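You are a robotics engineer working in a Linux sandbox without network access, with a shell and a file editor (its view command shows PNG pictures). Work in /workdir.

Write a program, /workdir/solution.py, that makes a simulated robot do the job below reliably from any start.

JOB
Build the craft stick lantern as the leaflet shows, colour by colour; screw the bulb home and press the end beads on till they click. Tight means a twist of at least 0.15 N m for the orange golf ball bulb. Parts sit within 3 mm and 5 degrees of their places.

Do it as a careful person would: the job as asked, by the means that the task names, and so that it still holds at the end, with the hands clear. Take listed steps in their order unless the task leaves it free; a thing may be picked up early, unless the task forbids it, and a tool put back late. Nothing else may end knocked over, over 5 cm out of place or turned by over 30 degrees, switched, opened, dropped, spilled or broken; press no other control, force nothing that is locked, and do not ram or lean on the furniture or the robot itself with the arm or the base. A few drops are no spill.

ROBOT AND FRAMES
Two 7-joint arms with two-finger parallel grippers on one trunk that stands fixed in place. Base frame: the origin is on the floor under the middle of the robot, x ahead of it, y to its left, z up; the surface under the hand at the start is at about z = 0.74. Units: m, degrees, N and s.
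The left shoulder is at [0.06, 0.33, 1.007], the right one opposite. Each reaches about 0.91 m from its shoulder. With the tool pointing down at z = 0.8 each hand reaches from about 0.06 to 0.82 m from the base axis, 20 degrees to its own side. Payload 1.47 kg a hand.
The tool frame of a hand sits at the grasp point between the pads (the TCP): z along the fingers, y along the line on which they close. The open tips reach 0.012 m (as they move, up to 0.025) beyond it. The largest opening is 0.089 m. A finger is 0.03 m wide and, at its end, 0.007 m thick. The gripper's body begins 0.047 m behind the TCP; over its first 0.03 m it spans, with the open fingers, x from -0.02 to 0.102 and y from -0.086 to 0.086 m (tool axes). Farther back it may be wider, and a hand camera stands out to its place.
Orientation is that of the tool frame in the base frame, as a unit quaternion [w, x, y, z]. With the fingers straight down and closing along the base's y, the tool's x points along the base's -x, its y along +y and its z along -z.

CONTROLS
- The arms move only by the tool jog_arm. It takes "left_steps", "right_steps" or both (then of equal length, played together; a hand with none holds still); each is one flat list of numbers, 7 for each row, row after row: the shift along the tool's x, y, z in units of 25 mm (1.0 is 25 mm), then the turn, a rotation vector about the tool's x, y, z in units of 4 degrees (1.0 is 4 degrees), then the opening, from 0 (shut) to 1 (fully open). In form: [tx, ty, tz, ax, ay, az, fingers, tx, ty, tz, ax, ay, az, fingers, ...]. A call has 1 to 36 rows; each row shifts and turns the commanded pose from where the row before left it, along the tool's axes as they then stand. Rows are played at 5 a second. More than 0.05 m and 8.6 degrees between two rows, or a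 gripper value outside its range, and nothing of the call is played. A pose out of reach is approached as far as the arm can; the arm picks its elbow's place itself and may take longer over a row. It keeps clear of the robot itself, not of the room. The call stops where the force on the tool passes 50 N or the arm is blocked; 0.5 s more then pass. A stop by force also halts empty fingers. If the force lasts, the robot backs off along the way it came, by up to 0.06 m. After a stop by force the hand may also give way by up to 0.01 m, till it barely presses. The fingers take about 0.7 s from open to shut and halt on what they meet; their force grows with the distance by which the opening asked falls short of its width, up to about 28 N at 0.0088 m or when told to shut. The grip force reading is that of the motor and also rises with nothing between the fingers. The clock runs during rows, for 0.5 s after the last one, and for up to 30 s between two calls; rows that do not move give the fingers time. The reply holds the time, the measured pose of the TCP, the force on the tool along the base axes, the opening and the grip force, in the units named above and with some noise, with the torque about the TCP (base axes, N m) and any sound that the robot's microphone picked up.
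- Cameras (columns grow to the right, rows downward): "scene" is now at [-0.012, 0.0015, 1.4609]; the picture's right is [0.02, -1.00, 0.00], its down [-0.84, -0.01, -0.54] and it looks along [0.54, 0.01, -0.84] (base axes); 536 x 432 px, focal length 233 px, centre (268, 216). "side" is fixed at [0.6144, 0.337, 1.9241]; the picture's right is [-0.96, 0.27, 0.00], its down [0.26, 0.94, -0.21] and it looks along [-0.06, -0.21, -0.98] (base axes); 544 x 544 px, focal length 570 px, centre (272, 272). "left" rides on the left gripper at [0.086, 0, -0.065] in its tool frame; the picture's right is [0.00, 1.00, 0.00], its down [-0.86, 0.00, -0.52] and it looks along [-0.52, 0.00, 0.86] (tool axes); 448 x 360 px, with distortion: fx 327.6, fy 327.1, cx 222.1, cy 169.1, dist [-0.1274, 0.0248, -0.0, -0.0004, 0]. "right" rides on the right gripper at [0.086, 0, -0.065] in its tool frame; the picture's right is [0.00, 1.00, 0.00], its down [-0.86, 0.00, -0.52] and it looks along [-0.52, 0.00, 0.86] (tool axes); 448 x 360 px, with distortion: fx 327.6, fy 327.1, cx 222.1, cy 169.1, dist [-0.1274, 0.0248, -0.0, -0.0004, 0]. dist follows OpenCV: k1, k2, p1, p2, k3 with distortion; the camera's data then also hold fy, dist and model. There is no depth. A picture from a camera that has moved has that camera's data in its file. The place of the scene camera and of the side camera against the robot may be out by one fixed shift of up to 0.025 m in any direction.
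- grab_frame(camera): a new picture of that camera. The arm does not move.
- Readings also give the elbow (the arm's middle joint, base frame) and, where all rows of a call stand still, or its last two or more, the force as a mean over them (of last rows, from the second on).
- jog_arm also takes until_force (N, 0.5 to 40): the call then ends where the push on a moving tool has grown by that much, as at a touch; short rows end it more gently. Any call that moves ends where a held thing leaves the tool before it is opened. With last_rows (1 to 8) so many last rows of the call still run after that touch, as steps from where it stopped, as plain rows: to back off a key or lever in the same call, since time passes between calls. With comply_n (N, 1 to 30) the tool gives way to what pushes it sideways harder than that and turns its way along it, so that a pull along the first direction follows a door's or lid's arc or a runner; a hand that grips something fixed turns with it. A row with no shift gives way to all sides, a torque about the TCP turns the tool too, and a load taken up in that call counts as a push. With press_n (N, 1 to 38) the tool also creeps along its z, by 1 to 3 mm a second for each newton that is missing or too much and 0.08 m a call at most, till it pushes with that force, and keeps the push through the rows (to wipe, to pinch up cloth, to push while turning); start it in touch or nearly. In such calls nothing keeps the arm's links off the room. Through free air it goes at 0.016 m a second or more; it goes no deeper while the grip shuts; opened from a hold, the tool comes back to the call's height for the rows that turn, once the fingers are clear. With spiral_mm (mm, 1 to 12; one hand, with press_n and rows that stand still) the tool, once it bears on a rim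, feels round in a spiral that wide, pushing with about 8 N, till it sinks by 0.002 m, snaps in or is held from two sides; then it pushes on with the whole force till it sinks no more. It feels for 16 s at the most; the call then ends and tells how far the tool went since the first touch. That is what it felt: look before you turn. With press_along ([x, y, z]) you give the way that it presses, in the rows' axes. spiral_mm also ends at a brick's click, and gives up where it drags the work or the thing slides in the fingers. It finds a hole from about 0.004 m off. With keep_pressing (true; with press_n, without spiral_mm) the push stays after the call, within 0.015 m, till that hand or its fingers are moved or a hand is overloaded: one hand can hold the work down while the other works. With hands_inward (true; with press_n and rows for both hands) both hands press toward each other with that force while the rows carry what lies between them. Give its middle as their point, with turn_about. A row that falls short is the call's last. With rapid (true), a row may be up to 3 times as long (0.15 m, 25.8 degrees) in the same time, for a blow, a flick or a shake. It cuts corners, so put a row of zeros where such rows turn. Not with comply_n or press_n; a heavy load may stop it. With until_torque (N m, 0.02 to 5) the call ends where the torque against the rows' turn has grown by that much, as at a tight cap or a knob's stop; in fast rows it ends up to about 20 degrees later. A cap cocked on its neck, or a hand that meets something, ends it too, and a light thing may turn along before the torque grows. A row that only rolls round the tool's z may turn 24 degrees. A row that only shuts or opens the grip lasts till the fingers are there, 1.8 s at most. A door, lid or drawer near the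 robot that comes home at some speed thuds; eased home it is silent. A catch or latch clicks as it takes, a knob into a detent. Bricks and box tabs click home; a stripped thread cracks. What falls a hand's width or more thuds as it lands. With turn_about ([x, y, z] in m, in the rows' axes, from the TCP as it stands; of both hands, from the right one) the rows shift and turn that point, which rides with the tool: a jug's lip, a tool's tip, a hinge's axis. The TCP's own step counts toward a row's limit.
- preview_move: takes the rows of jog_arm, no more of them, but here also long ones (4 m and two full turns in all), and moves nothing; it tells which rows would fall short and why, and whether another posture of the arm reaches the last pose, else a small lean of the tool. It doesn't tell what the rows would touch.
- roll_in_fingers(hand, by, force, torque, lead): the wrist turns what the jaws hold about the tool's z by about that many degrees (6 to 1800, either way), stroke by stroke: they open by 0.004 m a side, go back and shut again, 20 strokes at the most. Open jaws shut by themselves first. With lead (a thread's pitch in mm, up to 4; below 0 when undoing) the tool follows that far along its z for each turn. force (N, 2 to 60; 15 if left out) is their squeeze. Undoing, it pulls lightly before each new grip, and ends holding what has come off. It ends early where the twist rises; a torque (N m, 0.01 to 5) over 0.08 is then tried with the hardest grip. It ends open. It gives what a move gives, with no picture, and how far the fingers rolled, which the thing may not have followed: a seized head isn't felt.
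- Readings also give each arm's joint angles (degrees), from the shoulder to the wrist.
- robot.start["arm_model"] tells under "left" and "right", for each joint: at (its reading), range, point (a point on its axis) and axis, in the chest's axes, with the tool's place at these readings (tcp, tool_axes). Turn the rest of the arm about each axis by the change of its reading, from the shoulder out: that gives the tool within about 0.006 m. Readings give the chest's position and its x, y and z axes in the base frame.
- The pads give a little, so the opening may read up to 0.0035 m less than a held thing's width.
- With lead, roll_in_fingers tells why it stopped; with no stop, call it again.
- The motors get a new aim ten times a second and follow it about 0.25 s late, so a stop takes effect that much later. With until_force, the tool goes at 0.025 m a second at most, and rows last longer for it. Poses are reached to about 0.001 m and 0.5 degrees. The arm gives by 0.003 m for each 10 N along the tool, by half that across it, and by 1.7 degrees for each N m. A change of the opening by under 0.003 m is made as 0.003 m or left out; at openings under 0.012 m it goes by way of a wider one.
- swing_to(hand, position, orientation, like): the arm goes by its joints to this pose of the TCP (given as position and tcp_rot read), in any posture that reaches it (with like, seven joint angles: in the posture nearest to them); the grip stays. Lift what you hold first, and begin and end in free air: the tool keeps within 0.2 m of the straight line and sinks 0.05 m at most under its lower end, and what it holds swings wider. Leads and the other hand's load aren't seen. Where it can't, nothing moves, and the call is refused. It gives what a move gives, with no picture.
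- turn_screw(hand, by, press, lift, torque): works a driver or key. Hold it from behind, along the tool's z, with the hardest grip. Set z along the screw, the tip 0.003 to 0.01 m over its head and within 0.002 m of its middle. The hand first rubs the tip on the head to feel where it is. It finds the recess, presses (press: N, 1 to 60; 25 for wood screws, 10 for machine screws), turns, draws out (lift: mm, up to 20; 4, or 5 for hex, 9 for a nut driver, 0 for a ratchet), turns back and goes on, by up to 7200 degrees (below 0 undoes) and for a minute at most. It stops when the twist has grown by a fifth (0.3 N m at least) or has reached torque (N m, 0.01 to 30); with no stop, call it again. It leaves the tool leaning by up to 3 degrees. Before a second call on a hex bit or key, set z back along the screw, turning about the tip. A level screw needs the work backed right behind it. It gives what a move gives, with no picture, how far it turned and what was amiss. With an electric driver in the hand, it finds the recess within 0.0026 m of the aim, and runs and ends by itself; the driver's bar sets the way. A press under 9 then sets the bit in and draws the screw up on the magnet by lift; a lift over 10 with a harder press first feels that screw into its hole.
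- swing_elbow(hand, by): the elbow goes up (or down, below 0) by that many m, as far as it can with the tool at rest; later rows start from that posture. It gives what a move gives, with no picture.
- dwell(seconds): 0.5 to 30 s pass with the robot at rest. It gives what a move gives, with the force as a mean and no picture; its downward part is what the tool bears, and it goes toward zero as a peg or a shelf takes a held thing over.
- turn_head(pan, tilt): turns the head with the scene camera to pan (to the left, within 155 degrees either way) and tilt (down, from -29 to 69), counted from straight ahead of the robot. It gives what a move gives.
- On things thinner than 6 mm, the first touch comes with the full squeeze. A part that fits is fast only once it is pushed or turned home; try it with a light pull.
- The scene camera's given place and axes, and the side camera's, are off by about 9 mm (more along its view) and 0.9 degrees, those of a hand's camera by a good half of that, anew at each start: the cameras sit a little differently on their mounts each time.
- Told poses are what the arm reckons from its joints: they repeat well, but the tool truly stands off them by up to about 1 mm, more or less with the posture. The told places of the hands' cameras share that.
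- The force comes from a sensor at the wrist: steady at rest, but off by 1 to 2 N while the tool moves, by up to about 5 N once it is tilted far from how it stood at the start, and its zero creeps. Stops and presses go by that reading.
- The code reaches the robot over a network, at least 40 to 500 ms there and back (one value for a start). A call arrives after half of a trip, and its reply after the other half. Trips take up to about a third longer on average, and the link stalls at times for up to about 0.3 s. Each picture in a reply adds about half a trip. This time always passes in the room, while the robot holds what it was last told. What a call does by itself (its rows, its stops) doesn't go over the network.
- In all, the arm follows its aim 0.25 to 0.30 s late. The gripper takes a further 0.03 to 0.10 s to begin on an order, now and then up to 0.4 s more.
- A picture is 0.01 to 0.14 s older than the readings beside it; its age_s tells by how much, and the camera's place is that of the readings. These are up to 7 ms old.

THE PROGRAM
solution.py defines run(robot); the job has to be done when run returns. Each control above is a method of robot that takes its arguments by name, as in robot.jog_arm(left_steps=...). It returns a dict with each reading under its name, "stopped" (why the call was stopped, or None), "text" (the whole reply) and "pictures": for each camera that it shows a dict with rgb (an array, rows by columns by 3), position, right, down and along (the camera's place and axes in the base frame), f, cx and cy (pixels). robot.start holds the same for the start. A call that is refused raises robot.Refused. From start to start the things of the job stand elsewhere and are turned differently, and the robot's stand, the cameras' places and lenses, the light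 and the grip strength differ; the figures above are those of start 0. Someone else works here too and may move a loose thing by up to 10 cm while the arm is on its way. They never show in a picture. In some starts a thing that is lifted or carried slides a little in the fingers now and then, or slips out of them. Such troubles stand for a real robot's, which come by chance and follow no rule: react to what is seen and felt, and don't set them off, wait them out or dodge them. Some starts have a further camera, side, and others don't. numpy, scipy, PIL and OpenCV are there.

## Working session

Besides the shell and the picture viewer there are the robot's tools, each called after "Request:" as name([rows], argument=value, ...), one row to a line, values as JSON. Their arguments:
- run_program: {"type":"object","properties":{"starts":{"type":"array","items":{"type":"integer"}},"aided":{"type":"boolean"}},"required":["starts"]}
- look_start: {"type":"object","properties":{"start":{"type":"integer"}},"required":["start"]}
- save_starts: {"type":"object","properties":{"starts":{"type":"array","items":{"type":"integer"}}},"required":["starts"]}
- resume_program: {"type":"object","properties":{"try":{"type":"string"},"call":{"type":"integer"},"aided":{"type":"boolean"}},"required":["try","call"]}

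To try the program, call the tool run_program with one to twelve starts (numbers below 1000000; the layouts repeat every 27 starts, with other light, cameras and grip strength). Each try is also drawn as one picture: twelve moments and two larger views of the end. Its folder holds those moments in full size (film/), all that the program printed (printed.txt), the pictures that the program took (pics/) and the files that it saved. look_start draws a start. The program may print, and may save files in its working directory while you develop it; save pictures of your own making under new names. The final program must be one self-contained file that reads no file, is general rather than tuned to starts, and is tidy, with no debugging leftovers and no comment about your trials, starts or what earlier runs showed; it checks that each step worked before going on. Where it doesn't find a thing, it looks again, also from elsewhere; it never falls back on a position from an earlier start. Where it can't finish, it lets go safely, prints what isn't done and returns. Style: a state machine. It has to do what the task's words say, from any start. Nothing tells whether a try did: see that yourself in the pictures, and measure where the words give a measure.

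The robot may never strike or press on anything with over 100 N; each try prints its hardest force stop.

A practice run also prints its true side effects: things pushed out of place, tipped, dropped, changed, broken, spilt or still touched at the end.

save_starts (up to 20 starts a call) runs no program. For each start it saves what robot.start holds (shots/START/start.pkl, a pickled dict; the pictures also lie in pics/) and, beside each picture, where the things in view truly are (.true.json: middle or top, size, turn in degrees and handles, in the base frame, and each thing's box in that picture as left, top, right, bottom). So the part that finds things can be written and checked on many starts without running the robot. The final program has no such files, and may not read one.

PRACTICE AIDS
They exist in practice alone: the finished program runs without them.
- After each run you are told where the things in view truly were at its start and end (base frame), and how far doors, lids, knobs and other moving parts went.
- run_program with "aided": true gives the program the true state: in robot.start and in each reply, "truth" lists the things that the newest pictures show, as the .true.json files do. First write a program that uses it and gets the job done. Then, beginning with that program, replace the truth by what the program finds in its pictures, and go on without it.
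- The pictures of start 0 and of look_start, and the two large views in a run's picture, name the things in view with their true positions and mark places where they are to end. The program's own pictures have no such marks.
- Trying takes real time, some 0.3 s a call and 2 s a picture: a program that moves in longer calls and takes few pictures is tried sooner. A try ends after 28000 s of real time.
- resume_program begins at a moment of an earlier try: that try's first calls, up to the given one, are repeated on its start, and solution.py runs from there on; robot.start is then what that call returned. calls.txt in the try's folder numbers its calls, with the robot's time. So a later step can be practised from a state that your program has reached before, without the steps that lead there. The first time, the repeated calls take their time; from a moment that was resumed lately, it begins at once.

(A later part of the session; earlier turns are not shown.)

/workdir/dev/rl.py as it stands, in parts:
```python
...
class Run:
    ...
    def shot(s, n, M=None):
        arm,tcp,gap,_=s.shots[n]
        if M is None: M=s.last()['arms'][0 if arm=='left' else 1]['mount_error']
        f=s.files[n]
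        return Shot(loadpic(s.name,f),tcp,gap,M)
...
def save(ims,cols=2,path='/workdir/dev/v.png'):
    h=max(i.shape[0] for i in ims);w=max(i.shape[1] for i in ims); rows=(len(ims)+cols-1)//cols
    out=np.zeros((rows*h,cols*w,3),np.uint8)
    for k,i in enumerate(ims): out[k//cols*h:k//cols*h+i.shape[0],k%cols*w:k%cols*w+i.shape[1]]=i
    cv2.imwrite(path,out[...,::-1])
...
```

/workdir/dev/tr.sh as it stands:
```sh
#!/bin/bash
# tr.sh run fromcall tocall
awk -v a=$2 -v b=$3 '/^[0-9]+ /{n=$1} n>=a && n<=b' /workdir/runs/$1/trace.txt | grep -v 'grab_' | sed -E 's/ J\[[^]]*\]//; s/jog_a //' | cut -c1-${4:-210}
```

```bash
cd /workdir; dev/tr.sh 025_start74 55 135 230
```

```text
55 swing  t=125.8 l p[0.6305, -0.1831, 0.906] z[ 0.2  -0.47 -0.86] F[0.7, 0.5, -1.2] T[-0.15, 0.05, -0.1] g 0.0887
56 left_=1 t=126.8 l p[0.6306, -0.1832, 0.9067] z[ 0.2  -0.48 -0.86] F[0.9, 0.4, -1.1] T[-0.15, 0.08, -0.11] g 0.0887
58 swing  t=130.9 l p[0.5563, -0.2498, 0.9027] z[ 0.58 -0.21 -0.79] F[0.1, 0.3, -1.2] T[-0.09, -0.09, -0.07] g 0.0887
59 left_=1 t=131.8 l p[0.5561, -0.2501, 0.9025] z[ 0.57 -0.21 -0.79] F[0.2, 0.2, -1.1] T[-0.06, -0.06, -0.06] g 0.0887
  part [ 629.6 -250.1  748.6] ypr [0. 0. 0.] axis [ 0. -0.  1.]
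== pick bulb call 60 t 131.8 tries 0
  pickplan [ 0.63 -0.25  0.8 ] 0.5 right True [-0.  0. -1.]
61 swing  t=137.6 l p[0.4403, 0.3495, 1.2989] z[ 0.42 -0.   -0.91] F[-0.1, -0.1, -0.9] T[0.0, -0.06, -0.02] g 0.0887
62 swing  t=140.7 r p[0.5908, -0.3081, 1.1067] z[ 0.22  0.02 -0.98] F[0.2, -0.4, 0.2] T[0.05, 0.03, 0.01] g 0.0887
63 swing  t=142.5 r p[0.6292, -0.2501, 0.8558] z[ 0.  0. -1.] F[0.1, 0.2, 0.5] T[-0.03, 0.01, -0.01] g 0.0887
64 right=1 t=143.7 r p[0.6293, -0.2506, 0.8562] z[-0.  0. -1.] F[0.3, 0.3, 0.5] T[-0.04, 0.03, -0.01] g 0.0568
65 right=1 t=144.6 r p[0.6292, -0.2506, 0.8561] z[-0.  0. -1.] F[0.2, 0.2, 0.5] T[-0.03, 0.02, -0.01] g 0.0568
67 right=1 t=145.8 r p[0.6291, -0.2506, 0.8435] z[-0.  0. -1.] F[-0.1, 0.0, -0.1] T[-0.01, -0.02, 0.0] g 0.0568
68 right=8 until=4 t=148.0 r p[0.6291, -0.2506, 0.8061] z[-0.  0. -1.] F[0.1, 0.1, 0.3] T[-0.01, 0.01, -0.01] g 0.0568
69 right=1 t=148.9 r p[0.6291, -0.2506, 0.8064] z[-0.  0. -1.] F[0.2, 0.0, 0.2] T[0.0, 0.03, 0.0] g 0.0568
71 right=1 t=150.9 r p[0.6292, -0.2506, 0.8065] z[-0.  0. -1.] F[0.2, 0.1, 0.2] T[-0.01, 0.03, 0.0] g 0.0444
72 right=5 t=152.7 r p[0.6289, -0.2507, 0.8559] z[-0.  0. -1.] F[0.1, -0.3, -0.1] T[0.04, 0.02, -0.01] g 0.0444
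73 right=1 t=153.6 r p[0.629, -0.2507, 0.8558] z[-0.  0. -1.] F[0.1, -0.3, 0.0] T[0.05, 0.02, 0.0] g 0.0444
  held [-0.9 -0.5 57.3] ypr [  -0.1   -1.3 -178.9] world [ 629.3 -249.7  798.5] ypr [-89.9   1.3   0.9] rel [-303.5 -241.3   59. ] ypr [-156.5    1.3    1. ]
== route bulb call 74 t 153.6 tries 0
  choice 0.0 [527.7 124.3 859.6] ypr [ 81.5  -1.3 179. ]
== mount bulb call 74 t 153.6 tries 0
75 right=36 t=162.4 r p[0.5542, 0.0846, 0.972] z[ 0.02  0.01 -1.  ] F[0.0, 0.5, 0.0] T[-0.05, 0.0, -0.01] g 0.0444
76 right=8 t=164.7 r p[0.5274, 0.1241, 0.9029] z[ 0.02  0.02 -1.  ] F[0.1, 0.2, 0.4] T[-0.03, 0.01, 0.0] g 0.0444
77 right=1 t=165.7 r p[0.5271, 0.1242, 0.9031] z[ 0.02  0.02 -1.  ] F[0.2, 0.3, 0.4] T[-0.04, 0.03, 0.0] g 0.0444
  held [-1.5 -0.5 57.4] ypr [  -0.1   -1.7 -179.1] world [527.5 123.9 845.7] ypr [81.4  0.5  0. ] rel [ -1.    0.6 105.9] ypr [14.8  0.5 -0. ]
  base [528.5 124.4 739.8] ypr [66.5  0.2 -0.1] sc 0.49 brown:164/0.95 china:68/1.00 hole:39/0.95 post:259/0.96 white:67/0.78
79 right=1 t=167.7 r p[0.5281, 0.1247, 0.8922] z[ 0.02  0.02 -1.  ] F[0.5, -0.2, -0.2] T[0.03, 0.07, -0.01] g 0.0444
80 right=1 t=168.7 r p[0.5281, 0.1247, 0.8925] z[ 0.02  0.02 -1.  ] F[0.6, 0.0, -0.3] T[0.0, 0.08, 0.0] g 0.0444
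  held [-1.4 -0.4 57.3] ypr [  -0.1   -1.8 -179.2] world [528.5 124.5 835.1] ypr [81.4  0.5 -0.1] rel [-0.2 -0.1 95.4] ypr [14.9  0.3 -0. ]
  base [528.7 124.4 739.7] ypr [66.5  0.2 -0.1] sc 0.48 brown:332/0.97 china:140/1.00 hole:75/0.91 post:527/0.95 white:137/0.77
82 right=3 t=170.9 r p[0.5282, 0.1248, 0.8828] z[ 0.02  0.02 -1.  ] F[0.0, -0.2, -0.1] T[0.04, -0.01, 0.0] g 0.0444
83 right=10 until=10 t=173.6 r p[0.5285, 0.1244, 0.8633] z[ 0.02  0.02 -1.  ] F[-0.1, -0.2, -0.1] T[0.03, -0.01, 0.0] g 0.0444
84 right=1 t=174.5 r p[0.5285, 0.1244, 0.8633] z[ 0.02  0.02 -1.  ] F[0.0, -0.1, -0.2] T[0.02, -0.01, 0.0] g 0.0444
  held [-34.6  -0.2  45.7] ypr [  -0.1  -40.6 -179. ] world [523.9  91.1 816.8] ypr [80.7 39.3 -0.2] rel [-32.7  -9.1  77. ] ypr [14.3 39.1 -0.1]
86 right=3 press=5 spira=3 t=180.0 r p[0.5283, 0.1256, 0.8609] z[ 0.02  0.02 -1.  ] F[-0.1, -0.5, 1.4] T[0.06, 0.01, 0.0] g 0.0444 STOP stopped in row 3 (right hand): it sank and bears again, or is held from two sides; the command
87 right=1 t=181.0 r p[0.5283, 0.1256, 0.8609] z[ 0.02  0.02 -1.  ] F[0.0, -0.5, 0.9] T[0.05, 0.0, 0.01] g 0.0444
  held [-34.4  -0.2  45.7] ypr [  -0.1  -40.5 -179.1] world [524.1  92.6 814.4] ypr [81.  39.1 -0.5] rel [-31.2  -8.7  74.6] ypr [14.6 38.8 -0.4]
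!! mount the bulb did not go on
== recover bulb call 88 t 181.0 tries 1
89 right=1 t=182.1 r p[0.5283, 0.1256, 0.8609] z[ 0.02  0.02 -1.  ] F[0.0, -0.7, 0.7] T[0.06, 0.01, 0.01] g 0.0444
90 right=6 t=184.2 r p[0.5282, 0.1259, 0.9136] z[ 0.02  0.02 -1.  ] F[0.4, -0.1, 0.1] T[0.03, 0.06, 0.0] g 0.0444
91 right=1 t=185.2 r p[0.5283, 0.1258, 0.9132] z[ 0.02  0.02 -1.  ] F[0.4, -0.1, 0.2] T[0.03, 0.05, 0.0] g 0.0444
  held [-33.6  -0.2  45.2] ypr [  -0.1  -40.6 -179.3] world [524.2  93.6 867.2] ypr [81.  39.2 -0.7] rel [-30.5  -8.5 127.4] ypr [14.6 39.  -0.6]
== route bulb call 92 t 185.2 tries 1
  choice 1.8 [524.9 126.5 860.7] ypr [-23.  -40.6 179.2]
== mount bulb call 92 t 185.2 tries 1
93 swing  t=188.9 r p[0.5213, 0.1257, 0.8938] z[ 0.31 -0.2  -0.93] F[0.3, -0.6, 0.1] T[0.1, 0.05, 0.02] g 0.0444
94 swing  t=191.0 r p[0.5252, 0.1269, 0.9318] z[ 0.6  -0.27 -0.76] F[0.5, -0.5, 0.0] T[0.07, 0.06, 0.02] g 0.0444
95 right=2 t=192.1 r p[0.5254, 0.1266, 0.9011] z[ 0.6  -0.27 -0.76] F[0.3, -0.5, 0.3] T[0.08, 0.06, 0.05] g 0.0444
96 right=1 t=193.1 r p[0.5254, 0.1265, 0.9012] z[ 0.6  -0.27 -0.76] F[0.3, -0.7, 0.2] T[0.09, 0.05, 0.05] g 0.0444
  held [-34.6  -0.2  46.3] ypr [  -0.1  -40.8 -179.2] world [528.9 124.4 843.6] ypr [-23.4   0.   -0.1] rel [ -0.4  -0.4 103.9] ypr [-89.8   0.2   0.1]
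  base [525.9 121.7 740.5] ypr [66.9 -0.1  0.1] sc 0.53 brown:158/0.99 post:138/0.91
98 right=1 t=194.8 r p[0.522, 0.123, 0.8918] z[ 0.6  -0.27 -0.76] F[0.3, -0.7, 0.3] T[0.1, 0.06, 0.06] g 0.0444
99 right=1 t=195.8 r p[0.5222, 0.1231, 0.8921] z[ 0.6  -0.27 -0.76] F[0.5, -0.7, 0.2] T[0.09, 0.09, 0.04] g 0.0444
  held [-34.9  -0.2  46.5] ypr [  -0.1  -40.7 -179.2] world [525.6 121.  834.1] ypr [-23.3  -0.   -0.1] rel [-0.7  0.1 93.6] ypr [-90.2  -0.1  -0.2]
  base [526.  121.6 740.5] ypr [66.9 -0.1  0.1] sc 0.52 brown:330/1.00 post:291/0.91
101 right=3 t=198.0 r p[0.5229, 0.1232, 0.8837] z[ 0.6  -0.26 -0.76] F[0.3, -0.4, -0.1] T[0.05, 0.03, 0.03] g 0.0444
102 right=10 until=10 t=201.1 r p[0.5234, 0.1226, 0.8703] z[ 0.6  -0.26 -0.76] F[0.4, -0.5, -0.3] T[0.05, 0.03, 0.03] g 0.0444 STOP stopped in row 10 (right hand): the force on the tool changed by as much as was asked; the command
103 right=1 t=202.0 r p[0.5235, 0.1226, 0.8703] z[ 0.6  -0.26 -0.76] F[0.6, -0.5, -0.2] T[0.05, 0.06, 0.02] g 0.0444
  held [-34.7  -0.3  46.3] ypr [  -0.1  -40.9 -179.2] world [527.  120.8 812.5] ypr [-23.1   0.1   0.1] rel [-0.3 -1.1 72. ] ypr [-90.   0.   0.]
105 right=3 press=5 spira=3 t=208.5 r p[0.5246, 0.1194, 0.8574] z[ 0.62 -0.27 -0.73] F[1.3, -0.8, 1.2] T[0.07, 0.01, 0.05] g 0.0444 STOP stopped in row 3 (right hand): it sank and bears again, or is held from two sides; the comman
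106 right=1 t=209.5 r p[0.5246, 0.1194, 0.8574] z[ 0.62 -0.27 -0.73] F[1.0, -0.9, 0.3] T[0.09, 0.03, 0.06] g 0.0444
  held [ 2.9 -0.7 58.9] ypr [  -0.     5.  -178.8] world [563.4 103.2 816.1] ypr [-22.5 -47.7   0.4] rel [ -2.1 -41.5  75.6] ypr [-89.3 -47.8   0.3]
!! mount the bulb did not go on
== recover bulb call 107 t 209.5 tries 2
108 right=1 t=211.3 r p[0.5246, 0.1194, 0.8574] z[ 0.62 -0.27 -0.73] F[0.6, -0.8, 0.1] T[0.1, 0.07, 0.04] g 0.0444
109 right=6 t=213.3 r p[0.5243, 0.1192, 0.9096] z[ 0.62 -0.27 -0.74] F[0.7, -0.9, -0.1] T[0.1, 0.07, 0.05] g 0.0444
110 right=1 t=214.2 r p[0.5243, 0.1189, 0.9092] z[ 0.62 -0.27 -0.73] F[0.8, -0.9, -0.1] T[0.1, 0.09, 0.04] g 0.0444
  held [ 3.6 -0.8 58.3] ypr [  -0.     4.7 -178.8] world [563.2 102.8 868.8] ypr [-22.5 -47.4   0.5] rel [ -2.5 -41.4 128.3] ypr [-89.3 -47.5   0.3]
== route bulb call 111 t 214.2 tries 2
  choice 0.0 [529.1 125.7 860.6] ypr [ 36.5   4.7 178.8]
== mount bulb call 111 t 214.2 tries 2
112 right=20 t=220.2 r p[0.5269, 0.1223, 0.9047] z[-0.05 -0.06 -1.  ] F[0.1, -0.4, 0.0] T[0.07, 0.02, -0.01] g 0.0444
113 right=1 t=221.1 r p[0.5268, 0.1222, 0.9047] z[-0.05 -0.06 -1.  ] F[0.3, -0.4, -0.1] T[0.07, 0.03, -0.01] g 0.0444
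  held [ 3.5 -0.9 58.3] ypr [   0.     4.8 -178.5] world [525.7 121.3 846.3] ypr [37.2 -0.   0.5] rel [ -0.2   0.3 105.8] ypr [-29.7   0.    0.4]
  base [525.8 121.  740.2] ypr [66.7  0.1  0. ] sc 0.48 brown:195/0.99 china:72/1.00 hole:41/0.95 post:235/0.95 white:72/0.78
115 right=1 t=223.3 r p[0.5261, 0.1222, 0.893] z[-0.05 -0.07 -1.  ] F[0.1, -0.4, -0.2] T[0.06, 0.01, -0.01] g 0.0444
116 right=1 t=224.2 r p[0.5262, 0.1223, 0.8932] z[-0.05 -0.07 -1.  ] F[0.1, -0.2, -0.2] T[0.04, 0.01, -0.01] g 0.0444
  held [ 3.5 -0.9 58.3] ypr [   0.     4.8 -178.6] world [525.3 120.9 834.8] ypr [36.7  0.1 -0.1] rel [-0.5  0.5 94.6] ypr [-30.    0.   -0.1]
  base [525.9 121.1 739.9] ypr [66.7  0.1  0.1] sc 0.48 brown:389/0.99 china:148/1.00 hole:80/0.91 post:489/0.93 white:146/0.82
118 right=3 t=226.4 r p[0.5269, 0.1226, 0.8839] z[-0.05 -0.07 -1.  ] F[0.3, -0.4, 0.1] T[0.06, 0.04, -0.01] g 0.0444
119 right=10 until=10 t=229.1 r p[0.5272, 0.1219, 0.8634] z[-0.06 -0.07 -1.  ] F[0.0, -0.1, 0.2] T[0.04, 0.05, -0.01] g 0.0444
120 right=1 t=230.0 r p[0.5272, 0.122, 0.8638] z[-0.05 -0.07 -1.  ] F[0.2, -0.1, 0.2] T[0.02, 0.04, -0.01] g 0.0444
  held [ 5.6 -1.1 58.4] ypr [   0.1    7.9 -177.9] world [527.8 122.  805.1] ypr [36.7 -2.9  0.6] rel [ 1.5 -1.3 65.2] ypr [-30.   -3.    0.6]
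122 right=1 until=10 t=231.8 r p[0.5269, 0.1225, 0.861] z[-0.05 -0.07 -1.  ] F[-0.9, 0.2, 0.5] T[-0.07, 0.01, -0.01] g 0.0444
123 right=1 t=232.9 r p[0.5273, 0.1223, 0.861] z[-0.05 -0.07 -1.  ] F[0.1, 0.4, 0.3] T[-0.05, 0.0, 0.0] g 0.0528
124 right=5 t=234.8 r p[0.5273, 0.1222, 0.9112] z[-0.05 -0.07 -1.  ] F[0.4, -0.1, 0.2] T[0.02, 0.05, -0.01] g 0.0528
== check bulb call 124 t 234.8 tries 2
125 right=1 t=235.8 r p[0.5274, 0.1219, 0.911] z[-0.05 -0.07 -1.  ] F[0.2, 0.1, 0.1] T[0.0, 0.02, -0.01] g 0.0528
  base [525.9 120.5 739.6] ypr [66.7  0.1  0. ] sc 0.53 brown:188/0.99 china:71/1.00 hole:4/0.75 post:285/0.96 white:54/0.78
  seat [-4.4 -0.6  0.5] ypr [-0.1  4.4 -1.6]
== screw bulb call 126 t 235.8 tries 2
127 right=1 t=237.4 r p[0.5274, 0.1219, 0.911] z[-0.05 -0.07 -1.  ] F[0.1, 0.0, 0.0] T[0.0, 0.0, -0.01] g 0.0615
128 swing  t=239.0 r p[0.5257, 0.1201, 0.9093] z[-0.  0. -1.] F[0.0, -0.6, 0.4] T[0.1, 0.0, -0.02] g 0.0615
129 right=1 t=239.9 r p[0.5257, 0.1201, 0.9094] z[ 0.  0. -1.] F[0.0, -0.3, 0.4] T[0.05, 0.0, -0.01] g 0.0615
  base [525.5 120.7 739.7] ypr [66.8  0.1  0. ] sc 0.51 brown:197/0.99 china:67/1.00 hole:12/0.58 post:276/0.98 white:49/0.73
131 right=1 t=241.2 r p[0.5249, 0.1208, 0.8994] z[-0.  0. -1.] F[0.3, -0.2, 0.0] T[0.03, 0.03, 0.0] g 0.0615
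132 right=8 until=4 t=243.5 r p[0.5253, 0.1209, 0.8589] z[-0.  0. -1.] F[-0.1, -0.1, 0.3] T[0.01, -0.01, 0.0] g 0.0615
133 roll_ by=1080 lead=3.6 torqu=0.2 t=294.1 r p[0.525, 0.1211, 0.8538] z[ 0.01 -0.   -1.  ] F[0.3, -0.1, 0.3] T[0.02, 0.05, -0.01] g 0.0647 STOP the twist at the wrist rose to the torque asked for | fingers rolled: 658.0 | stroke
134 right=1 t=295.9 r p[0.525, 0.1211, 0.8539] z[ 0.01 -0.   -1.  ] F[0.4, -0.1, 0.3] T[0.02, 0.05, -0.01] g 0.0444
135 right=2 t=297.1 r p[0.525, 0.1211, 0.8539] z[ 0.01 -0.   -1.  ] F[0.2, -0.1, 0.3] T[0.02, 0.01, -0.01] g 0.0444
```

```bash
cd /workdir; cat src/c_models.py; cat dev/rl.py; cd dev; cat wv2.py
```

```text
# ---------------------------------------------------------------- shapes of the kit and of the hand

PITCH = 0.060          # half the distance between two posts
LAYER = 0.015          # height of a slat with its feet
PLATE_TOP = 0.028
SOCKET_TOP = 0.080
POST_TOP = 0.145
GLOBE = 0.0515         # from the bulb's tip to the middle of its globe
CORNERS = np.array([(1, 1), (-1, 1), (-1, -1), (1, -1)]) * PITCH


class Piece:
    """A convex piece of a model, given by its corner points.

    weight is the say that its outline has in a fit; views is how steeply (the sine) it has to be looked at to show.
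    """

    def __init__(self, points, colour="black", weight=1.0, views=(0, 1)):
        self.points, self.colour, self.weight, self.views = np.array(points, float), colour, weight, views
        self.middle = (self.points.min(0) + self.points.max(0)) / 2

    def placed(self, T, share=1.0):
        return Piece(apply(T, self.points), self.colour, self.weight * share, self.views)

    def spans(self, xy):
        return np.all((self.points[:, :2].min(0) < xy) & (xy < self.points[:, :2].max(0)))


def lathe(profile, x=0.0, y=0.0, n=28):
    """Points of a round body from its (radius, height) pairs."""
    a = np.linspace(0, 2 * np.pi, n, endpoint=False)
    return np.vstack([np.column_stack([x + r * np.cos(a), y + r * np.sin(a), np.full(n, z)]) for r, z in profile])


def stick(low, high, half=0.0745, width=0.018):
    ring = [(width / 2, low), (width / 2, high)]
    return np.vstack([lathe(ring, x=end * (half - width / 2)) for end in (-1, 1)])


def corners(box):
    (x0, x1), (y0, y1), (z0, z1) = box
    return [(x, y, z) for x in (x0, x1) for y in (y0, y1) for z in (z0, z1)]


def foot_pieces(x, y, top):
    return [Piece(lathe([(0.008, 0), (0.008, 0.0125)], x, y), "foot", 0.2),
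            Piece(lathe([(0.0036, top + 0.0001)], x, y), "hole", 2.0, (0.4, 1)),
            Piece(lathe([(0.0034, 0.0026)], x, y), "hole", 0.5, (0.6, 1))]


def slat_model(colour):
    """Seen from above, the stick's shaded side hardly shows; seen edge on, all of its thickness does."""
    sticks = [Piece(stick(0.0135, LAYER), colour, 0.5, (0.55, 1)), Piece(stick(0.012, LAYER), colour, 0.5, (0, 0.55))]
    return sticks + foot_pieces(-PITCH, 0, LAYER) + foot_pieces(PITCH, 0, LAYER)


def frame_model():
    pieces = [Piece(stick(0.044, 0.050, 0.075), "cream")]
    for side in (-PITCH, PITCH):
        pieces += [Piece(apply(shift(x=side) @ turn("z", 90), stick(0.013, 0.015)), "cream"),
                   Piece(apply(shift(y=side), stick(0.015, 0.017)), "cream"),
                   Piece(lathe([(0.006, 0.015), (0.006, 0.044)], side), "foot", 0.3)]
    return pieces + [piece for x, y in CORNERS for piece in foot_pieces(x, y, 0.017)]


def bulb_model():
    a = np.radians(np.linspace(-20, 90, 13))
    globe = list(zip(0.0222 * np.cos(a), GLOBE + 0.0222 * np.sin(a)))
    return [Piece(lathe([(0.005, 0.0005), (0.011, 0.005)]), "black", 0.1),
            Piece(lathe([(0.0127, 0.005), (0.0127, 0.0245)]), "metal", 0.5),
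            Piece(lathe([(0.0126, 0.0245)] + globe, n=40), "orange")]


def bead_model():
    profile = [(0.0079, 0), (0.0092, 0.003), (0.0093, 0.012), (0.0083, 0.0149), (0.0045, 0.0173), (0.001, 0.018)]
    return [Piece(lathe(profile), "blue")]


def base_model(stacked=(PLATE_TOP,) * 4):
    """The base; of each post only what stands out above the height to which it is stacked."""
    square = (-0.08, 0.08), (-0.08, 0.08)
    pieces = [Piece(corners((*square, (0.002, PLATE_TOP - 0.001))), "rim", 0.1),
              Piece(corners((*square, (PLATE_TOP - 0.001, PLATE_TOP - 0.001))), "brown", 0.3),
              Piece(lathe([(0.030, PLATE_TOP), (0.030, 0.046), (0.026, 0.050)]), "china", 0.3),
              Piece(lathe([(0.021, 0.050), (0.021, SOCKET_TOP)]), "white", 0.3),
              Piece(lathe([(0.0152, SOCKET_TOP + 0.0001)]), "hole", 0.5)]
    for (x, y), height in zip(CORNERS, stacked):
        if height < POST_TOP:
            shaft = [(0.0029, height), (0.0029, POST_TOP - 0.0013), (0.0017, POST_TOP)]
            pieces.append(Piece(lathe(shaft, x, y, 16), "post", 2.0))
    return pieces


def tip_reach(gap):
    """How far the fingertips stand beyond the TCP; they swing on links."""
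    return 0.012 + 0.055 * (np.sqrt(1 - ((gap / 2 - 0.009) / 0.055) ** 2) - 0.7644)


def finger_boxes(gap):
    g, tip = gap / 2, tip_reach(gap)
    half = [((-0.015, 0.015), (g, g + 0.007), (tip - 0.010, tip)),
            ((-0.016, 0.016), (g, g + 0.012), (tip - 0.045, tip - 0.010)),
            ((-0.012, 0.012), (g, g + 0.026), (tip - 0.062, tip - 0.045))]
    return half + [(x, (-y[1], -y[0]), z) for x, y, z in half]


def body_boxes(gap):
    """Knuckles, gripper body, wrist and camera."""
    return [((-0.014, 0.014), (-gap / 2 - 0.045, gap / 2 + 0.045), (-0.062, -0.038)),
            ((-0.025, 0.025), (-0.05, 0.05), (-0.07, -0.047)),
            ((-0.038, 0.038), (-0.05, 0.05), (-0.16, -0.07)),
            ((-0.056, -0.038), (-0.02, 0.02), (-0.112, -0.073)),
            ((-0.05, 0.05), (-0.05, 0.05), (-0.3, -0.16)),
            ((0.068, 0.102), (-0.015, 0.015), (-0.085, -0.048)),
            ((0.038, 0.095), (-0.015, 0.015), (-0.16, -0.085))]


def shell(boxes, spacing):
    """Points all over the faces of boxes."""
    points = []
    for box in boxes:
        axes = [np.linspace(low, high, int(np.ceil((high - low) / spacing)) + 1) for low, high in box]
        lattice = np.stack(np.meshgrid(*axes), -1).reshape(-1, 3)
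        points.append(lattice[np.isclose(lattice[..., None], box).any((1, 2))])
    return np.vstack(points)


@lru_cache
def hand_points(gap):
    """Points on the fingers and on the rest of the hand."""
    return shell(finger_boxes(gap), 0.008), shell(body_boxes(gap), 0.018)
# helpers to reload a run
from lib import *
class Run:
    def __init__(s, name):
        s.name = name; d = pickle.load(open(f'/workdir/runs/{name}/snaps.pkl','rb')); s.snaps=d['snaps']; s.shots=d['shots']; s.start=d['start']
        s.K={k.name:k for k in KINDS}
        fs=sorted((f.split('/')[-1][:-4] for f in glob.glob(f'/workdir/runs/{name}/pics/*.png')),key=lambda f:int(f.split('_')[0])); fs=[f for f in fs if not f.startswith('000')]
        if len(fs)!=len(s.shots): print('pics',len(fs),'shots',len(s.shots))
        s.files=dict(zip(sorted(s.shots)[::-1],fs[::-1]))
    def snap(s, call, state=None):
        c=[x for x in s.snaps if x[0]<=call and (state is None or x[1]==state)]
        return c[-1][2]
    def last(s): return s.snaps[-1][2]
    def shot(s, n, M=None):
        arm,tcp,gap,_=s.shots[n]
        if M is None: M=s.last()['arms'][0 if arm=='left' else 1]['mount_error']
        f=s.files[n]
        return Shot(loadpic(s.name,f),tcp,gap,M)
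    def part(s,p): return None if p is None else Part(s.K[p[0]],p[1])
    def job(s, call, state=None):
        import zlib
        d=s.snap(call,state); r=R(); r.start=s.start; r.Refused=Exception; job=Job(r); P=s.part; w=job.world
        vars(w).update(d['world']); w.built = [P(p) for p in d['built']]; w.parts = [P(p) for p in d['parts']]
        w.votes = np.frombuffer(zlib.decompress(d['votes']), np.float16).reshape(w.votes.shape).astype(np.float32)
        job.steps = [(s.K[k], pl) for k, pl in d['steps']]; vars(job).update(d['job'])
        for a, e in zip(job.crew.arms, d['arms']):
            vars(a).update(e); a.held = P(e['held']); a.grasp = e['grasp'] and Grasp(*(e['grasp'] + (0.004,))[:5])
            if a.name == d['arm']: job.arm = a
        job.part = P(d['part']) if d['index'] is None else w.parts[d['index']]
        return job
def save(ims,cols=2,path='/workdir/dev/v.png'):
    h=max(i.shape[0] for i in ims);w=max(i.shape[1] for i in ims); rows=(len(ims)+cols-1)//cols
    out=np.zeros((rows*h,cols*w,3),np.uint8)
    for k,i in enumerate(ims): out[k//cols*h:k//cols*h+i.shape[0],k%cols*w:k%cols*w+i.shape[1]]=i
    cv2.imwrite(path,out[...,::-1])
def fitview(sh,pieces,f,scale=3,crop=True):
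    im=cv2.resize(sh.rgb.astype(np.uint8),None,fx=scale,fy=scale,interpolation=cv2.INTER_CUBIC)
    m=cv2.resize(sh.hidden.astype(np.uint8),None,fx=scale,fy=scale,interpolation=0); im[(m-cv2.erode(m,np.ones((3,3))))>0]=(255,0,255)
    _,P,n,t,b,o=f.match(sh,pieces,2)
    if not len(P): return im
    uv=sh.project(apply(f.pose,P)); miss=np.sum((uv-t)*n,1)
    for u,mi,be in zip(uv,miss,b):
        c=(0,255,255) if abs(mi)<1.2 and be>0.12 else (255,0,0) if be>0.12 else (255,255,0)
        cv2.circle(im,tuple(np.round(((u+0.5)*scale-0.5)*16).astype(int)),16,c,-1,cv2.LINE_AA,4)
    if crop:
        lo=np.maximum((uv.min(0)-20)*scale,0).astype(int); hi=((uv.max(0)+20)*scale).astype(int); im=im[lo[1]:hi[1],lo[0]:hi[0]]
    return im
from rl import *
ims=[]
for spec in sys.argv[1:]:
    name,calls=spec.split(':'); r=Run(name)
    for c in map(int,calls.split(',')):
        n=[x for x in sorted(r.shots) if x<=c][-1]
        nxt=[s for s in r.snaps if s[0]>=n]; d=(nxt[0] if nxt else r.snaps[-1])[2]
        parts=[r.part(p) for p in d['parts']]
        sh=r.shot(n); im=overlay(sh,[(p.kind.model,p.pose) for p in parts],1); cv2.putText(im,name[-2:]+' '+str(n),(4,18),0,0.6,(255,255,255),2); ims.append(im)
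save(ims,4)
```

```bash
cd /workdir; cat src/d_vision.py src/e_find.py
```

```text
# ---------------------------------------------------------------- pictures

MOUNT = pose((0.086, 0, -0.065), np.array([[0, 1, 0], [-0.8563, 0, -0.5165], [-0.5165, 0, 0.8563]]).T)


class Shot:
    """A picture of a hand camera, with its geometry."""

    def __init__(self, picture, tcp, gap, mount_error):
        axes = np.column_stack([picture["right"], picture["down"], picture["along"]])
        self.tool = pose(tcp, Rotation.from_matrix(axes @ MOUNT[:3, :3].T).as_matrix())
        self.remount(mount_error)
        self.focal = np.array([picture["f"], picture.get("fy", picture["f"])])
        self.centre = np.array([picture["cx"], picture["cy"]])
        self.dist = np.array(picture.get("dist", np.zeros(5)), float)
        self.rgb = picture["rgb"].astype(np.float32)
        self.size = self.rgb.shape[:2]
        self.smooth = cv2.GaussianBlur(self.rgb, (0, 0), 0.6)
        self.hidden = self.cover([Piece(corners(box)) for box in finger_boxes(gap)], self.tool, grow=9)
        self.colours = colour_maps(self.smooth, ~self.hidden)

    def remount(self, mount_error):
        self.camera = self.tool @ MOUNT @ mount_error

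    def without(self, pieces, grow=5):
        """The same picture with whatever these pieces cover left out."""
        shot = copy(self)
        shot.hidden = self.hidden | self.cover(pieces, np.eye(4), grow)
        return shot

    def shows(self, points, margin=4):
        """Which of the points are in the picture and not hidden."""
        pixels = self.project(points)
        columns, rows = np.clip(np.round(pixels).astype(int), 0, np.array(self.size[::-1]) - 1).T
        return self.inside(pixels, margin) & ~self.hidden[rows, columns].T & (self.rays(points)[1] > 0.03)

    @property
    def eye(self):
        return self.camera[:3, 3]

    def rays(self, points, camera=None):
        """Points as undistorted picture coordinates, and their depths."""
        local = apply(inv(self.camera if camera is None else camera), points)
        return local[..., :2] / np.maximum(local[..., 2:], 0.01), local[..., 2]

    def distort(self, xy):
        k1, k2, p1, p2, k3 = self.dist
        x, y = xy[..., 0], xy[..., 1]
        r2 = np.minimum(x * x + y * y, 1.5)
        scale = 1 + r2 * (k1 + r2 * (k2 + r2 * k3))
        tangential = np.stack([2 * p1 * x * y + p2 * (r2 + 2 * x * x), p1 * (r2 + 2 * y * y) + 2 * p2 * x * y], -1)
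        return (xy * scale[..., None] + tangential) * self.focal + self.centre

    def project(self, points, camera=None):
        return self.distort(self.rays(points, camera)[0])

    def direction(self, pixels):
        pixels = np.asarray(pixels, float)
        xy = (pixels - self.centre) / self.focal
        for _ in range(12):
            xy = xy + (pixels - self.distort(xy)) / self.focal
        return unit(np.concatenate([xy, np.ones_like(xy[..., :1])], -1) @ self.camera[:3, :3].T)

    def on_level(self, pixels, z):
        d = self.direction(pixels)
        return self.eye + d * ((z - self.eye[2]) / np.minimum(d[..., 2], -0.05))[..., None]

    def inside(self, pixels, margin=0):
        return np.all((pixels >= margin) & (pixels <= np.array(self.size[::-1]) - 1 - margin), -1)

    def cover(self, pieces, T, grow=1):
        """The pixels that a model at T covers."""
        mask = (self.draw(pieces, T)[0] >= 0).astype(np.uint8)
        return cv2.dilate(mask, cv2.getStructuringElement(cv2.MORPH_ELLIPSE, (grow, grow))) > 0

    def draw(self, pieces, T):
        """Paints the pieces far to near: the picture of their ranks, and each one's outline in its model."""
        eye = apply(inv(T), self.eye)
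        shown = [piece for piece in pieces if piece.views[0] <= abs(unit(eye - piece.middle)[2]) <= piece.views[1]]
        order = sorted(shown, key=lambda piece: -abs(eye[2] - piece.middle[2]) - 0.002 * norm(eye - piece.middle))
        ranks, outlines = np.full(self.size, -1, np.int16), []
        for rank, piece in enumerate(order):
            xy, depth = self.rays(apply(T, piece.points))
            if depth.min() < 0.012 or np.abs(xy).min(0).max() > 3:
                outlines.append((piece, None, None))
                continue
            hull = cv2.convexHull((xy * 1000).astype(np.float32), returnPoints=False)[:, 0]
            hull = np.append(hull, hull[0])
            run = np.append(0, np.cumsum(norm(np.diff(xy[hull], axis=0)) + 1e-9)) * self.focal[0]
            count = int(np.clip(run[-1] / 3, 12, 400))
            at = (np.arange(count) + 0.5) * run[-1] / count
            points = np.column_stack([np.interp(at, run, piece.points[hull, k]) for k in range(3)])
            pixels = self.project(apply(T, points))
            cv2.fillPoly(ranks, [np.round(np.clip(pixels, -2000, 2000) * 16).astype(np.int32)], rank, shift=4)
            outlines.append((piece, points, pixels))
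        return ranks, outlines

    def edges(self, pieces, T):
        """The visible outline of a model at T: model points, outward normals in the picture, and pieces."""
        ranks, outlines = self.draw(pieces, T)
        names = np.array([piece.colour for piece, _, _ in outlines] + [""])
        found = []
        for rank, (piece, points, pixels) in enumerate(outlines):
            if points is None or piece.weight == 0:
                continue
            tangent = unit(np.roll(pixels, -1, 0) - np.roll(pixels, 1, 0))
            normal = np.column_stack([tangent[:, 1], -tangent[:, 0]])
            keep = self.inside(pixels, 5)
            points, pixels, normal = points[keep], pixels[keep], normal[keep]
            within, beyond = (ranks[tuple(np.round(pixels + d * normal).astype(int).T[::-1])] for d in (-1.5, 2.0))
            keep = (within <= rank) & (beyond < rank) & (names[beyond] != piece.colour)
            keep &= ~self.hidden[tuple(np.round(pixels).astype(int).T[::-1])]
            found.append((points[keep], normal[keep], np.full(keep.sum(), piece)))
        if not found:
            return np.zeros((0, 3)), np.zeros((0, 2)), np.zeros(0, object)
        return tuple(np.concatenate(column) for column in zip(*found))


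def sample(image, pixels):
    pixels = pixels.astype(np.float32)
    return cv2.remap(image, pixels[..., 0], pixels[..., 1], cv2.INTER_LINEAR, borderMode=cv2.BORDER_REPLICATE)


def ramp(value, low, high):
    return np.clip((value - low) / (high - low), 0, 1)


def colour_maps(rgb, visible):
    """How much each pixel looks like each of the kit's colours, from 0 to 1."""
    top = rgb.max(2)
    grey = visible & (top - rgb.min(2) < 0.2 * top) & (top > 50) & (top < 240)
    cast = np.median(rgb[grey], 0) if grey.mean() > 0.05 else np.ones(3)
    balanced = rgb * np.clip(cast.mean() / cast * (0.97, 1.0, 1.02), 0.88, 1.12).astype(np.float32)
    hue, strength, value = cv2.split(cv2.cvtColor(balanced / 255, cv2.COLOR_RGB2HSV))

    def near(centre, width, edge):
        return ramp(np.abs(wrap(hue - centre)), width + edge, width)

    lit = ramp(value, 0.06, 0.14)
    return {
        "red": near(0, 8, 5) * ramp(strength, 0.35, 0.5) * lit,
        "green": near(125, 30, 20) * ramp(strength, 0.25, 0.4) * lit,
        "yellow": near(51, 7, 4) * ramp(strength, 0.52, 0.66) * ramp(value, 0.15, 0.3),
        "blue": near(220, 15, 12) * ramp(strength, 0.35, 0.55) * ramp(value, 0.04, 0.1),
        "orange": near(29, 7, 5) * ramp(strength, 0.55, 0.7) * lit,
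        "bright orange": near(28, 7, 5) * ramp(strength, 0.6, 0.74) * ramp(value, 0.38, 0.52),
        "brown": near(20, 8, 6) * ramp(strength, 0.25, 0.38) * ramp(value, 0.8, 0.65) * lit,
        "cream": near(38, 14, 12) * ramp(strength, 0.04, 0.09) * ramp(strength, 0.36, 0.28) * ramp(value, 0.3, 0.45),
        "grey": ramp(strength, 0.24, 0.16) * lit,
        "board": near(39, 6, 3) * ramp(strength, 0.16, 0.24) * ramp(strength, 0.68, 0.6) * lit,
        "coloured": ramp(strength, 0.25, 0.35) * lit,
    }


# how many pixels within its outline a colour may first show; glossy rims mirror their surroundings
VIVID = {"red": (1, 2), "green": (1, 2), "yellow": (1, 2), "blue": (2, 4), "orange": (2, 5, 9)}


def edge_strength(shot, pixels, normals, pieces, offsets):
    """How much the picture looks like each outline point at the offsets along its normal."""
    line = pixels[:, None] + normals[:, None] * offsets[:, None]
    out, along = normals[:, None], normals[:, None, ::-1] * (1, -1)
    step = sum(sample(shot.smooth, line + 0.8 * out + k * along) - sample(shot.smooth, line - 0.8 * out + k * along)
               for k in (-0.8, 0.8))
    contrast = norm(step) / 2
    belief = contrast / (contrast + 25) * ramp(contrast, 3, 8)
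    names = np.array([piece.colour for piece in pieces])
    for name in set(names) & set(VIVID):
        rows = names == name
        beyond, *within = (sample(shot.colours[name], line[rows] - d * out[rows]) for d in (-3, *VIVID[name]))
        belief[rows] *= (0.1 + 0.9 * np.max(within, 0)) * (1 - 0.7 * beyond)
    rows = names == "hole"
    belief[rows] *= np.where(step[rows].sum(2) > 0, 1, 0.2)
    return contrast, belief


class Fit:
    """A model's pose fitted to its outline in one or more pictures."""

    def __init__(self, shots, pieces, T, slack, reaches=(7, 5, 3, 2.5, 2)):
        """slack: how far T may be off, along (m) and about (degrees) its own axes."""
        self.shots, self.pose, self.support, self.score, self.seen = shots, T, 0.0, 0.0, 0
        prior = 1 / np.concatenate([slack[:3], np.radians(slack[3:])])
        change = np.zeros(6)
        for reach in reaches:
            matches = [self.match(shot, pieces, reach) for shot in shots]
            self.seen = sum(len(match[1]) for match in matches)
            if self.seen < 10:
                return

            def residuals(v):
                return np.concatenate([np.sum((shot.project(apply(T @ twist(v), points)) - target) * normals, 1)
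                                       for shot, points, normals, target, _, _ in matches])

            belief = np.concatenate([match[4] for match in matches])
            self.pieces = np.concatenate([match[5] for match in matches])
            trust = belief * [piece.weight for piece in self.pieces]
            r = residuals(change)
            J = np.column_stack([residuals(change + d) - r for d in np.eye(6) * 1e-5]) / 1e-5
            step = np.zeros(6)
            for scale in (reach, reach / 2, reach / 3.5):
                w = trust / (1 + ((r + J @ step) / scale) ** 2) ** 2
                H = J.T @ (J * w[:, None]) + np.diag(prior ** 2)
                step = -np.linalg.solve(H, J.T @ (w * r) + prior ** 2 * change)
            change = change + step
            self.pose, self.misses = T @ twist(change), r + J @ step
        self.good = (np.abs(self.misses) < 1.2) & (belief > 0.12)
        self.support = float(self.good.mean())
        self.score = float(np.sum(belief / (1 + (self.misses / 0.7) ** 2)) / (self.seen + 10))

    def match(self, shot, pieces, reach):
        points, normals, owners = shot.edges(pieces, self.pose)
        if not len(points):
            return shot, points, normals, normals, np.zeros(0), owners
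        pixels = shot.project(apply(self.pose, points))
        offsets = np.arange(-reach - 0.5, reach + 0.6, 0.5)
        contrast, belief = edge_strength(shot, pixels, normals, owners, offsets)
        before, at, after = contrast[:, :-2], contrast[:, 1:-1], contrast[:, 2:]
        belief = belief[:, 1:-1] * (at >= before) * (at > after)
        best = (np.arange(len(points)), np.argmax(belief * np.exp(-0.5 * (offsets[1:-1] / reach) ** 2), 1))
        fine = 0.25 * (after - before)[best] / np.maximum(2 * at - before - after, 1e-3)[best]
        target = pixels + normals * (offsets[1:-1][best[1]] + np.clip(fine, -0.3, 0.3))[:, None]
        return shot, points, normals, target, belief[best], owners

    def share(self, colour, unseen=0.0):
        """How much of the visible outline of that colour was found."""
        rows = [piece.colour == colour for piece in self.pieces] if self.seen >= 10 else []
        return float(self.good[rows].mean()) if sum(rows) > 5 else unseen


# ---------------------------------------------------------------- finding things in a picture

TABLE = 0.74           # rough height of the table; the pictures refine it
BOARD = 0.008          # thickness of the boards that most parts lie on
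CELL = 0.002
CHANCE = np.random.default_rng(0)


class Plan:
    """A colour of a picture redrawn as a plan of the level z."""

    def __init__(self, shot, image, z):
        h, w = shot.size
        rim = shot.on_level([(0, 0), (w / 2, 0), (w, 0), (0, h), (w / 2, h), (w, h)], z)[:, :2]
        self.low = np.maximum(rim.min(0), shot.eye[:2] - 0.45)
        high = np.maximum(np.minimum(rim.max(0), shot.eye[:2] + 0.45), self.low + 0.05)
        x, y = np.meshgrid(np.arange(self.low[0], high[0], CELL), np.arange(self.low[1], high[1], CELL))
        self.points = np.stack([x, y, np.full_like(x, z)], -1)
        pixels = shot.project(self.points)
        self.seen = (shot.inside(pixels) & (sample(shot.hidden.astype(np.float32), pixels) < 0.5)).astype(np.float32)
        self.value = sample(image.astype(np.float32), pixels) * self.seen

    def matches(self, distance, radius, yaws, least, count, seen=0.6, apart_by=0.012):
        """Where a shape stands out from its surroundings: (point, yaw); distance(x, y) is below 0 within it."""
        n = int(radius / CELL) + 5
        x, y = np.meshgrid(*[np.arange(-n, n + 1) * CELL] * 2)
        best, best_yaw = np.zeros_like(self.value), np.zeros_like(self.value)
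        for yaw in yaws if self.value.sum() > 10 else ():
            c, s = np.cos(np.radians(yaw)), np.sin(np.radians(yaw))
            d = distance(c * x + s * y, c * y - s * x)
            body, band = ((k / k.sum()).astype(np.float32) for k in (d < -0.001, (d > 0.002) & (d < 0.009)))
            cover, both = (cv2.filter2D(image, -1, kernel, borderType=cv2.BORDER_CONSTANT)
                           for image, kernel in ((self.seen, body), (self.value, body - band)))
            score = np.where(cover > seen, both / np.sqrt(np.maximum(cover, seen)), 0)
            best_yaw[score > best] = yaw
            best = np.maximum(best, score)
        peaks = np.argwhere((best > least) & (best == ndimage.maximum_filter(best, 2 * int(apart_by / CELL) + 1)))
        peaks = sorted(map(tuple, peaks), key=lambda cell: -best[cell])[:count]
        return [(self.points[cell], float(best_yaw[cell])) for cell in peaks]


def stick_distance(x, y):
    return np.hypot(np.maximum(np.abs(x) - 0.065, 0), y) - 0.009


def round_blobs(shot, colour, radius, z):
    """The middles of patches of a colour that are about as wide as a ball of that radius at height z."""
    mask = ndimage.binary_fill_holes(shot.colours[colour] > 0.5)
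    depth = cv2.GaussianBlur(cv2.distanceTransform(np.pad(mask, 1).astype(np.uint8), cv2.DIST_L2, 5), (0, 0), 1)
    labels, count = ndimage.label(mask)
    for row, column in ndimage.maximum_position(depth[1:-1, 1:-1], labels, range(1, count + 1)):
        distance = shot.rays(shot.on_level((column, row), z))[1]
        size = (depth[row + 1, column + 1] + 0.8) * distance / shot.focal[0]
        area = np.sum(labels == labels[row, column]) * (distance / shot.focal[0]) ** 2
        if 0.65 * radius < size < 1.4 * radius and area < 8 * radius ** 2 and not shot.hidden[row, column]:
            yield shot.on_level((column, row), z)


def plate_spots(shot, table):
    """Rough poses of the bare base, by its brown plate."""
    def distance(x, y):
        return np.maximum(np.abs(x), np.abs(y)) - 0.08

    plan = Plan(shot, shot.colours["brown"], table + PLATE_TOP)
    return [pose(point - UP * PLATE_TOP) @ turn("z", yaw)
            for point, yaw in plan.matches(distance, 0.115, range(0, 90, 4), 0.3, 2, seen=0.65)]


def solve_mount(sightings):
    """How the camera sits on its mount, from the holes of slats seen from several sides: (shot, pose) pairs."""
    ends = np.array([(-PITCH, 0, LAYER), (PITCH, 0, LAYER)])
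    slats, seen = [], []
    for shot, T in sightings:
        holes = apply(T, ends)
        pixels = shot.project(holes)
        if T[2, 2] < 0.9 or not shot.shows(holes, 8).all():
            continue
        same = [k for k, slat in enumerate(slats) if norm((slat - holes).mean(0)[:2]) < 0.02]
        if not same:
            slats.append(holes)
        k = same[0] if same else len(slats) - 1
        seen.append((shot, k, pixels if np.dot(slats[k][1] - slats[k][0], T[:3, 0]) > 0 else pixels[::-1]))
    if len(seen) - len(slats) < 4:
        return None
    shots = list(dict.fromkeys(shot for shot, _, _ in seen))

    def unknowns(x):
        """The mount's error, how far each posture of the arm stands off its reading, and the holes' errors."""
        return x[:6], x[6:6 + 3 * len(shots)].reshape(-1, 3), x[6 + 3 * len(shots):].reshape(-1, 2, 3)

    def residuals(x, levels=None):
        mount, offs, errors = unknowns(x)
        points = slats + errors
        cameras = {shot: pose(off) @ shot.tool @ MOUNT @ twist(mount) for shot, off in zip(shots, offs)}
        misses = [(shot.project(points[k], cameras[shot]) - pixels).ravel() for shot, k, pixels in seen]
        lengths = (norm(points[:, 0] - points[:, 1]) - 2 * PITCH) / 0.0005
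        heights = [] if levels is None else (points[..., 2] - levels).ravel() / 0.001
        priors = [mount[:3] / 0.04, mount[3:] / 0.04, offs.ravel() / 0.004, errors.ravel() / 0.2]
        return np.concatenate(misses + [lengths, heights] + priors)

    x = least_squares(residuals, np.zeros(6 + 3 * len(shots) + 6 * len(slats)), x_scale=1e-3, loss="soft_l1").x
    tops = (slats + unknowns(x)[2])[..., 2]
    levels = TABLE + LAYER + BOARD * (tops > np.median(tops) - BOARD / 2)
    for loss in ("soft_l1", "cauchy"):
        x = least_squares(residuals, x, x_scale=1e-3, loss=loss, f_scale=0.3, args=(levels,)).x
    return twist(x[:6]) if np.median(np.abs(residuals(x)[:4 * len(seen)])) < 0.5 else None


def triangulate(shots, pixels):
    """Where the rays of two pictures come closest, and by how much they miss."""
    a, b = (shot.direction(p) for shot, p in zip(shots, pixels))
    across = np.cross(a, b)
    between = shots[1].eye - shots[0].eye
    depth = np.sum(np.cross(between, b) * across, 1) / np.maximum(np.sum(across ** 2, 1), 1e-9)
    return shots[0].eye + a * depth[:, None], np.abs(unit(across) @ between)


def find_leaflet(shots, table):
    """The standing leaflet from two pictures side by side: the pose of its foot's middle, its width and its top."""
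    greys = [cv2.cvtColor(shot.rgb.astype(np.uint8), cv2.COLOR_RGB2GRAY) for shot in shots]
    sift = cv2.SIFT_create(contrastThreshold=0.02)
    (first, a), (second, b) = (sift.detectAndCompute(grey, (~shot.hidden).astype(np.uint8))
                               for grey, shot in zip(greys, shots))
    if min(len(first), len(second)) < 30:
        return None
    pairs = [best for best, other in cv2.BFMatcher().knnMatch(a, b, 2) if best.distance < 0.8 * other.distance]
    if len(pairs) < 30:
        return None
    points, miss = triangulate(shots, ([first[m.queryIdx].pt for m in pairs], [second[m.trainIdx].pt for m in pairs]))
    points = points[(miss < 0.003) & (points[:, 2] > table + 0.015) & (norm(points - shots[0].eye) < 0.9)]
    if len(points) < 30:
        return None
    trios = points[CHANCE.integers(len(points), size=(300, 3))]
    normals = unit(np.cross(trios[:, 1] - trios[:, 0], trios[:, 2] - trios[:, 0]))
    near = np.abs(np.sum((points - trios[:, :1]) * normals[:, None], 2)) < 0.004
    points = points[near[np.argmax(near.sum(1) * (np.abs(normals[:, 2]) < 0.8) * (norm(normals) > 0.5))]]
    if len(points) < 30:
        return None
    middle = points.mean(0)
    normal = np.linalg.svd(points - middle, full_matrices=False)[2][2]
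    normal *= np.sign(np.dot(normal, shots[0].eye - middle))
    sheet = frame_from(middle, normal, np.cross(UP, normal))
    sheet = sheet @ shift(y=(table - middle[2]) / sheet[2, 1])
    (left, _, _), (right, top, _) = np.percentile(apply(inv(sheet), points), (0.5, 99.5), axis=0)
    return sheet @ shift(x=(left + right) / 2), right - left + 0.03, top + 0.015
```

```bash
cd /workdir/dev; cat > t70.py <<'E'
from rl import *
r=Run('025_start74'); ims=[]
for n in (78,81,85,88,100,104,107,121):
    k=[x for x in sorted(r.shots) if x<=n][-1]
    sh=r.shot(k); im=sh.rgb.astype(np.uint8).copy(); cv2.putText(im,str(k),(4,18),0,0.6,(255,255,255),2); ims.append(im)
save(ims,4)
E
python t70.py; grep -h "did not go on" /workdir/runs/02[0-5]*/trace.txt | sort | uniq -c; grep -l "bulb did not go on" /workdir/runs/0*/trace.txt
```

```text
      1 !! mount the bead did not go on
      2 !! mount the bulb did not go on
/workdir/runs/017_start1/trace.txt
/workdir/runs/017_start9/trace.txt
/workdir/runs/025_start74/trace.txt
```

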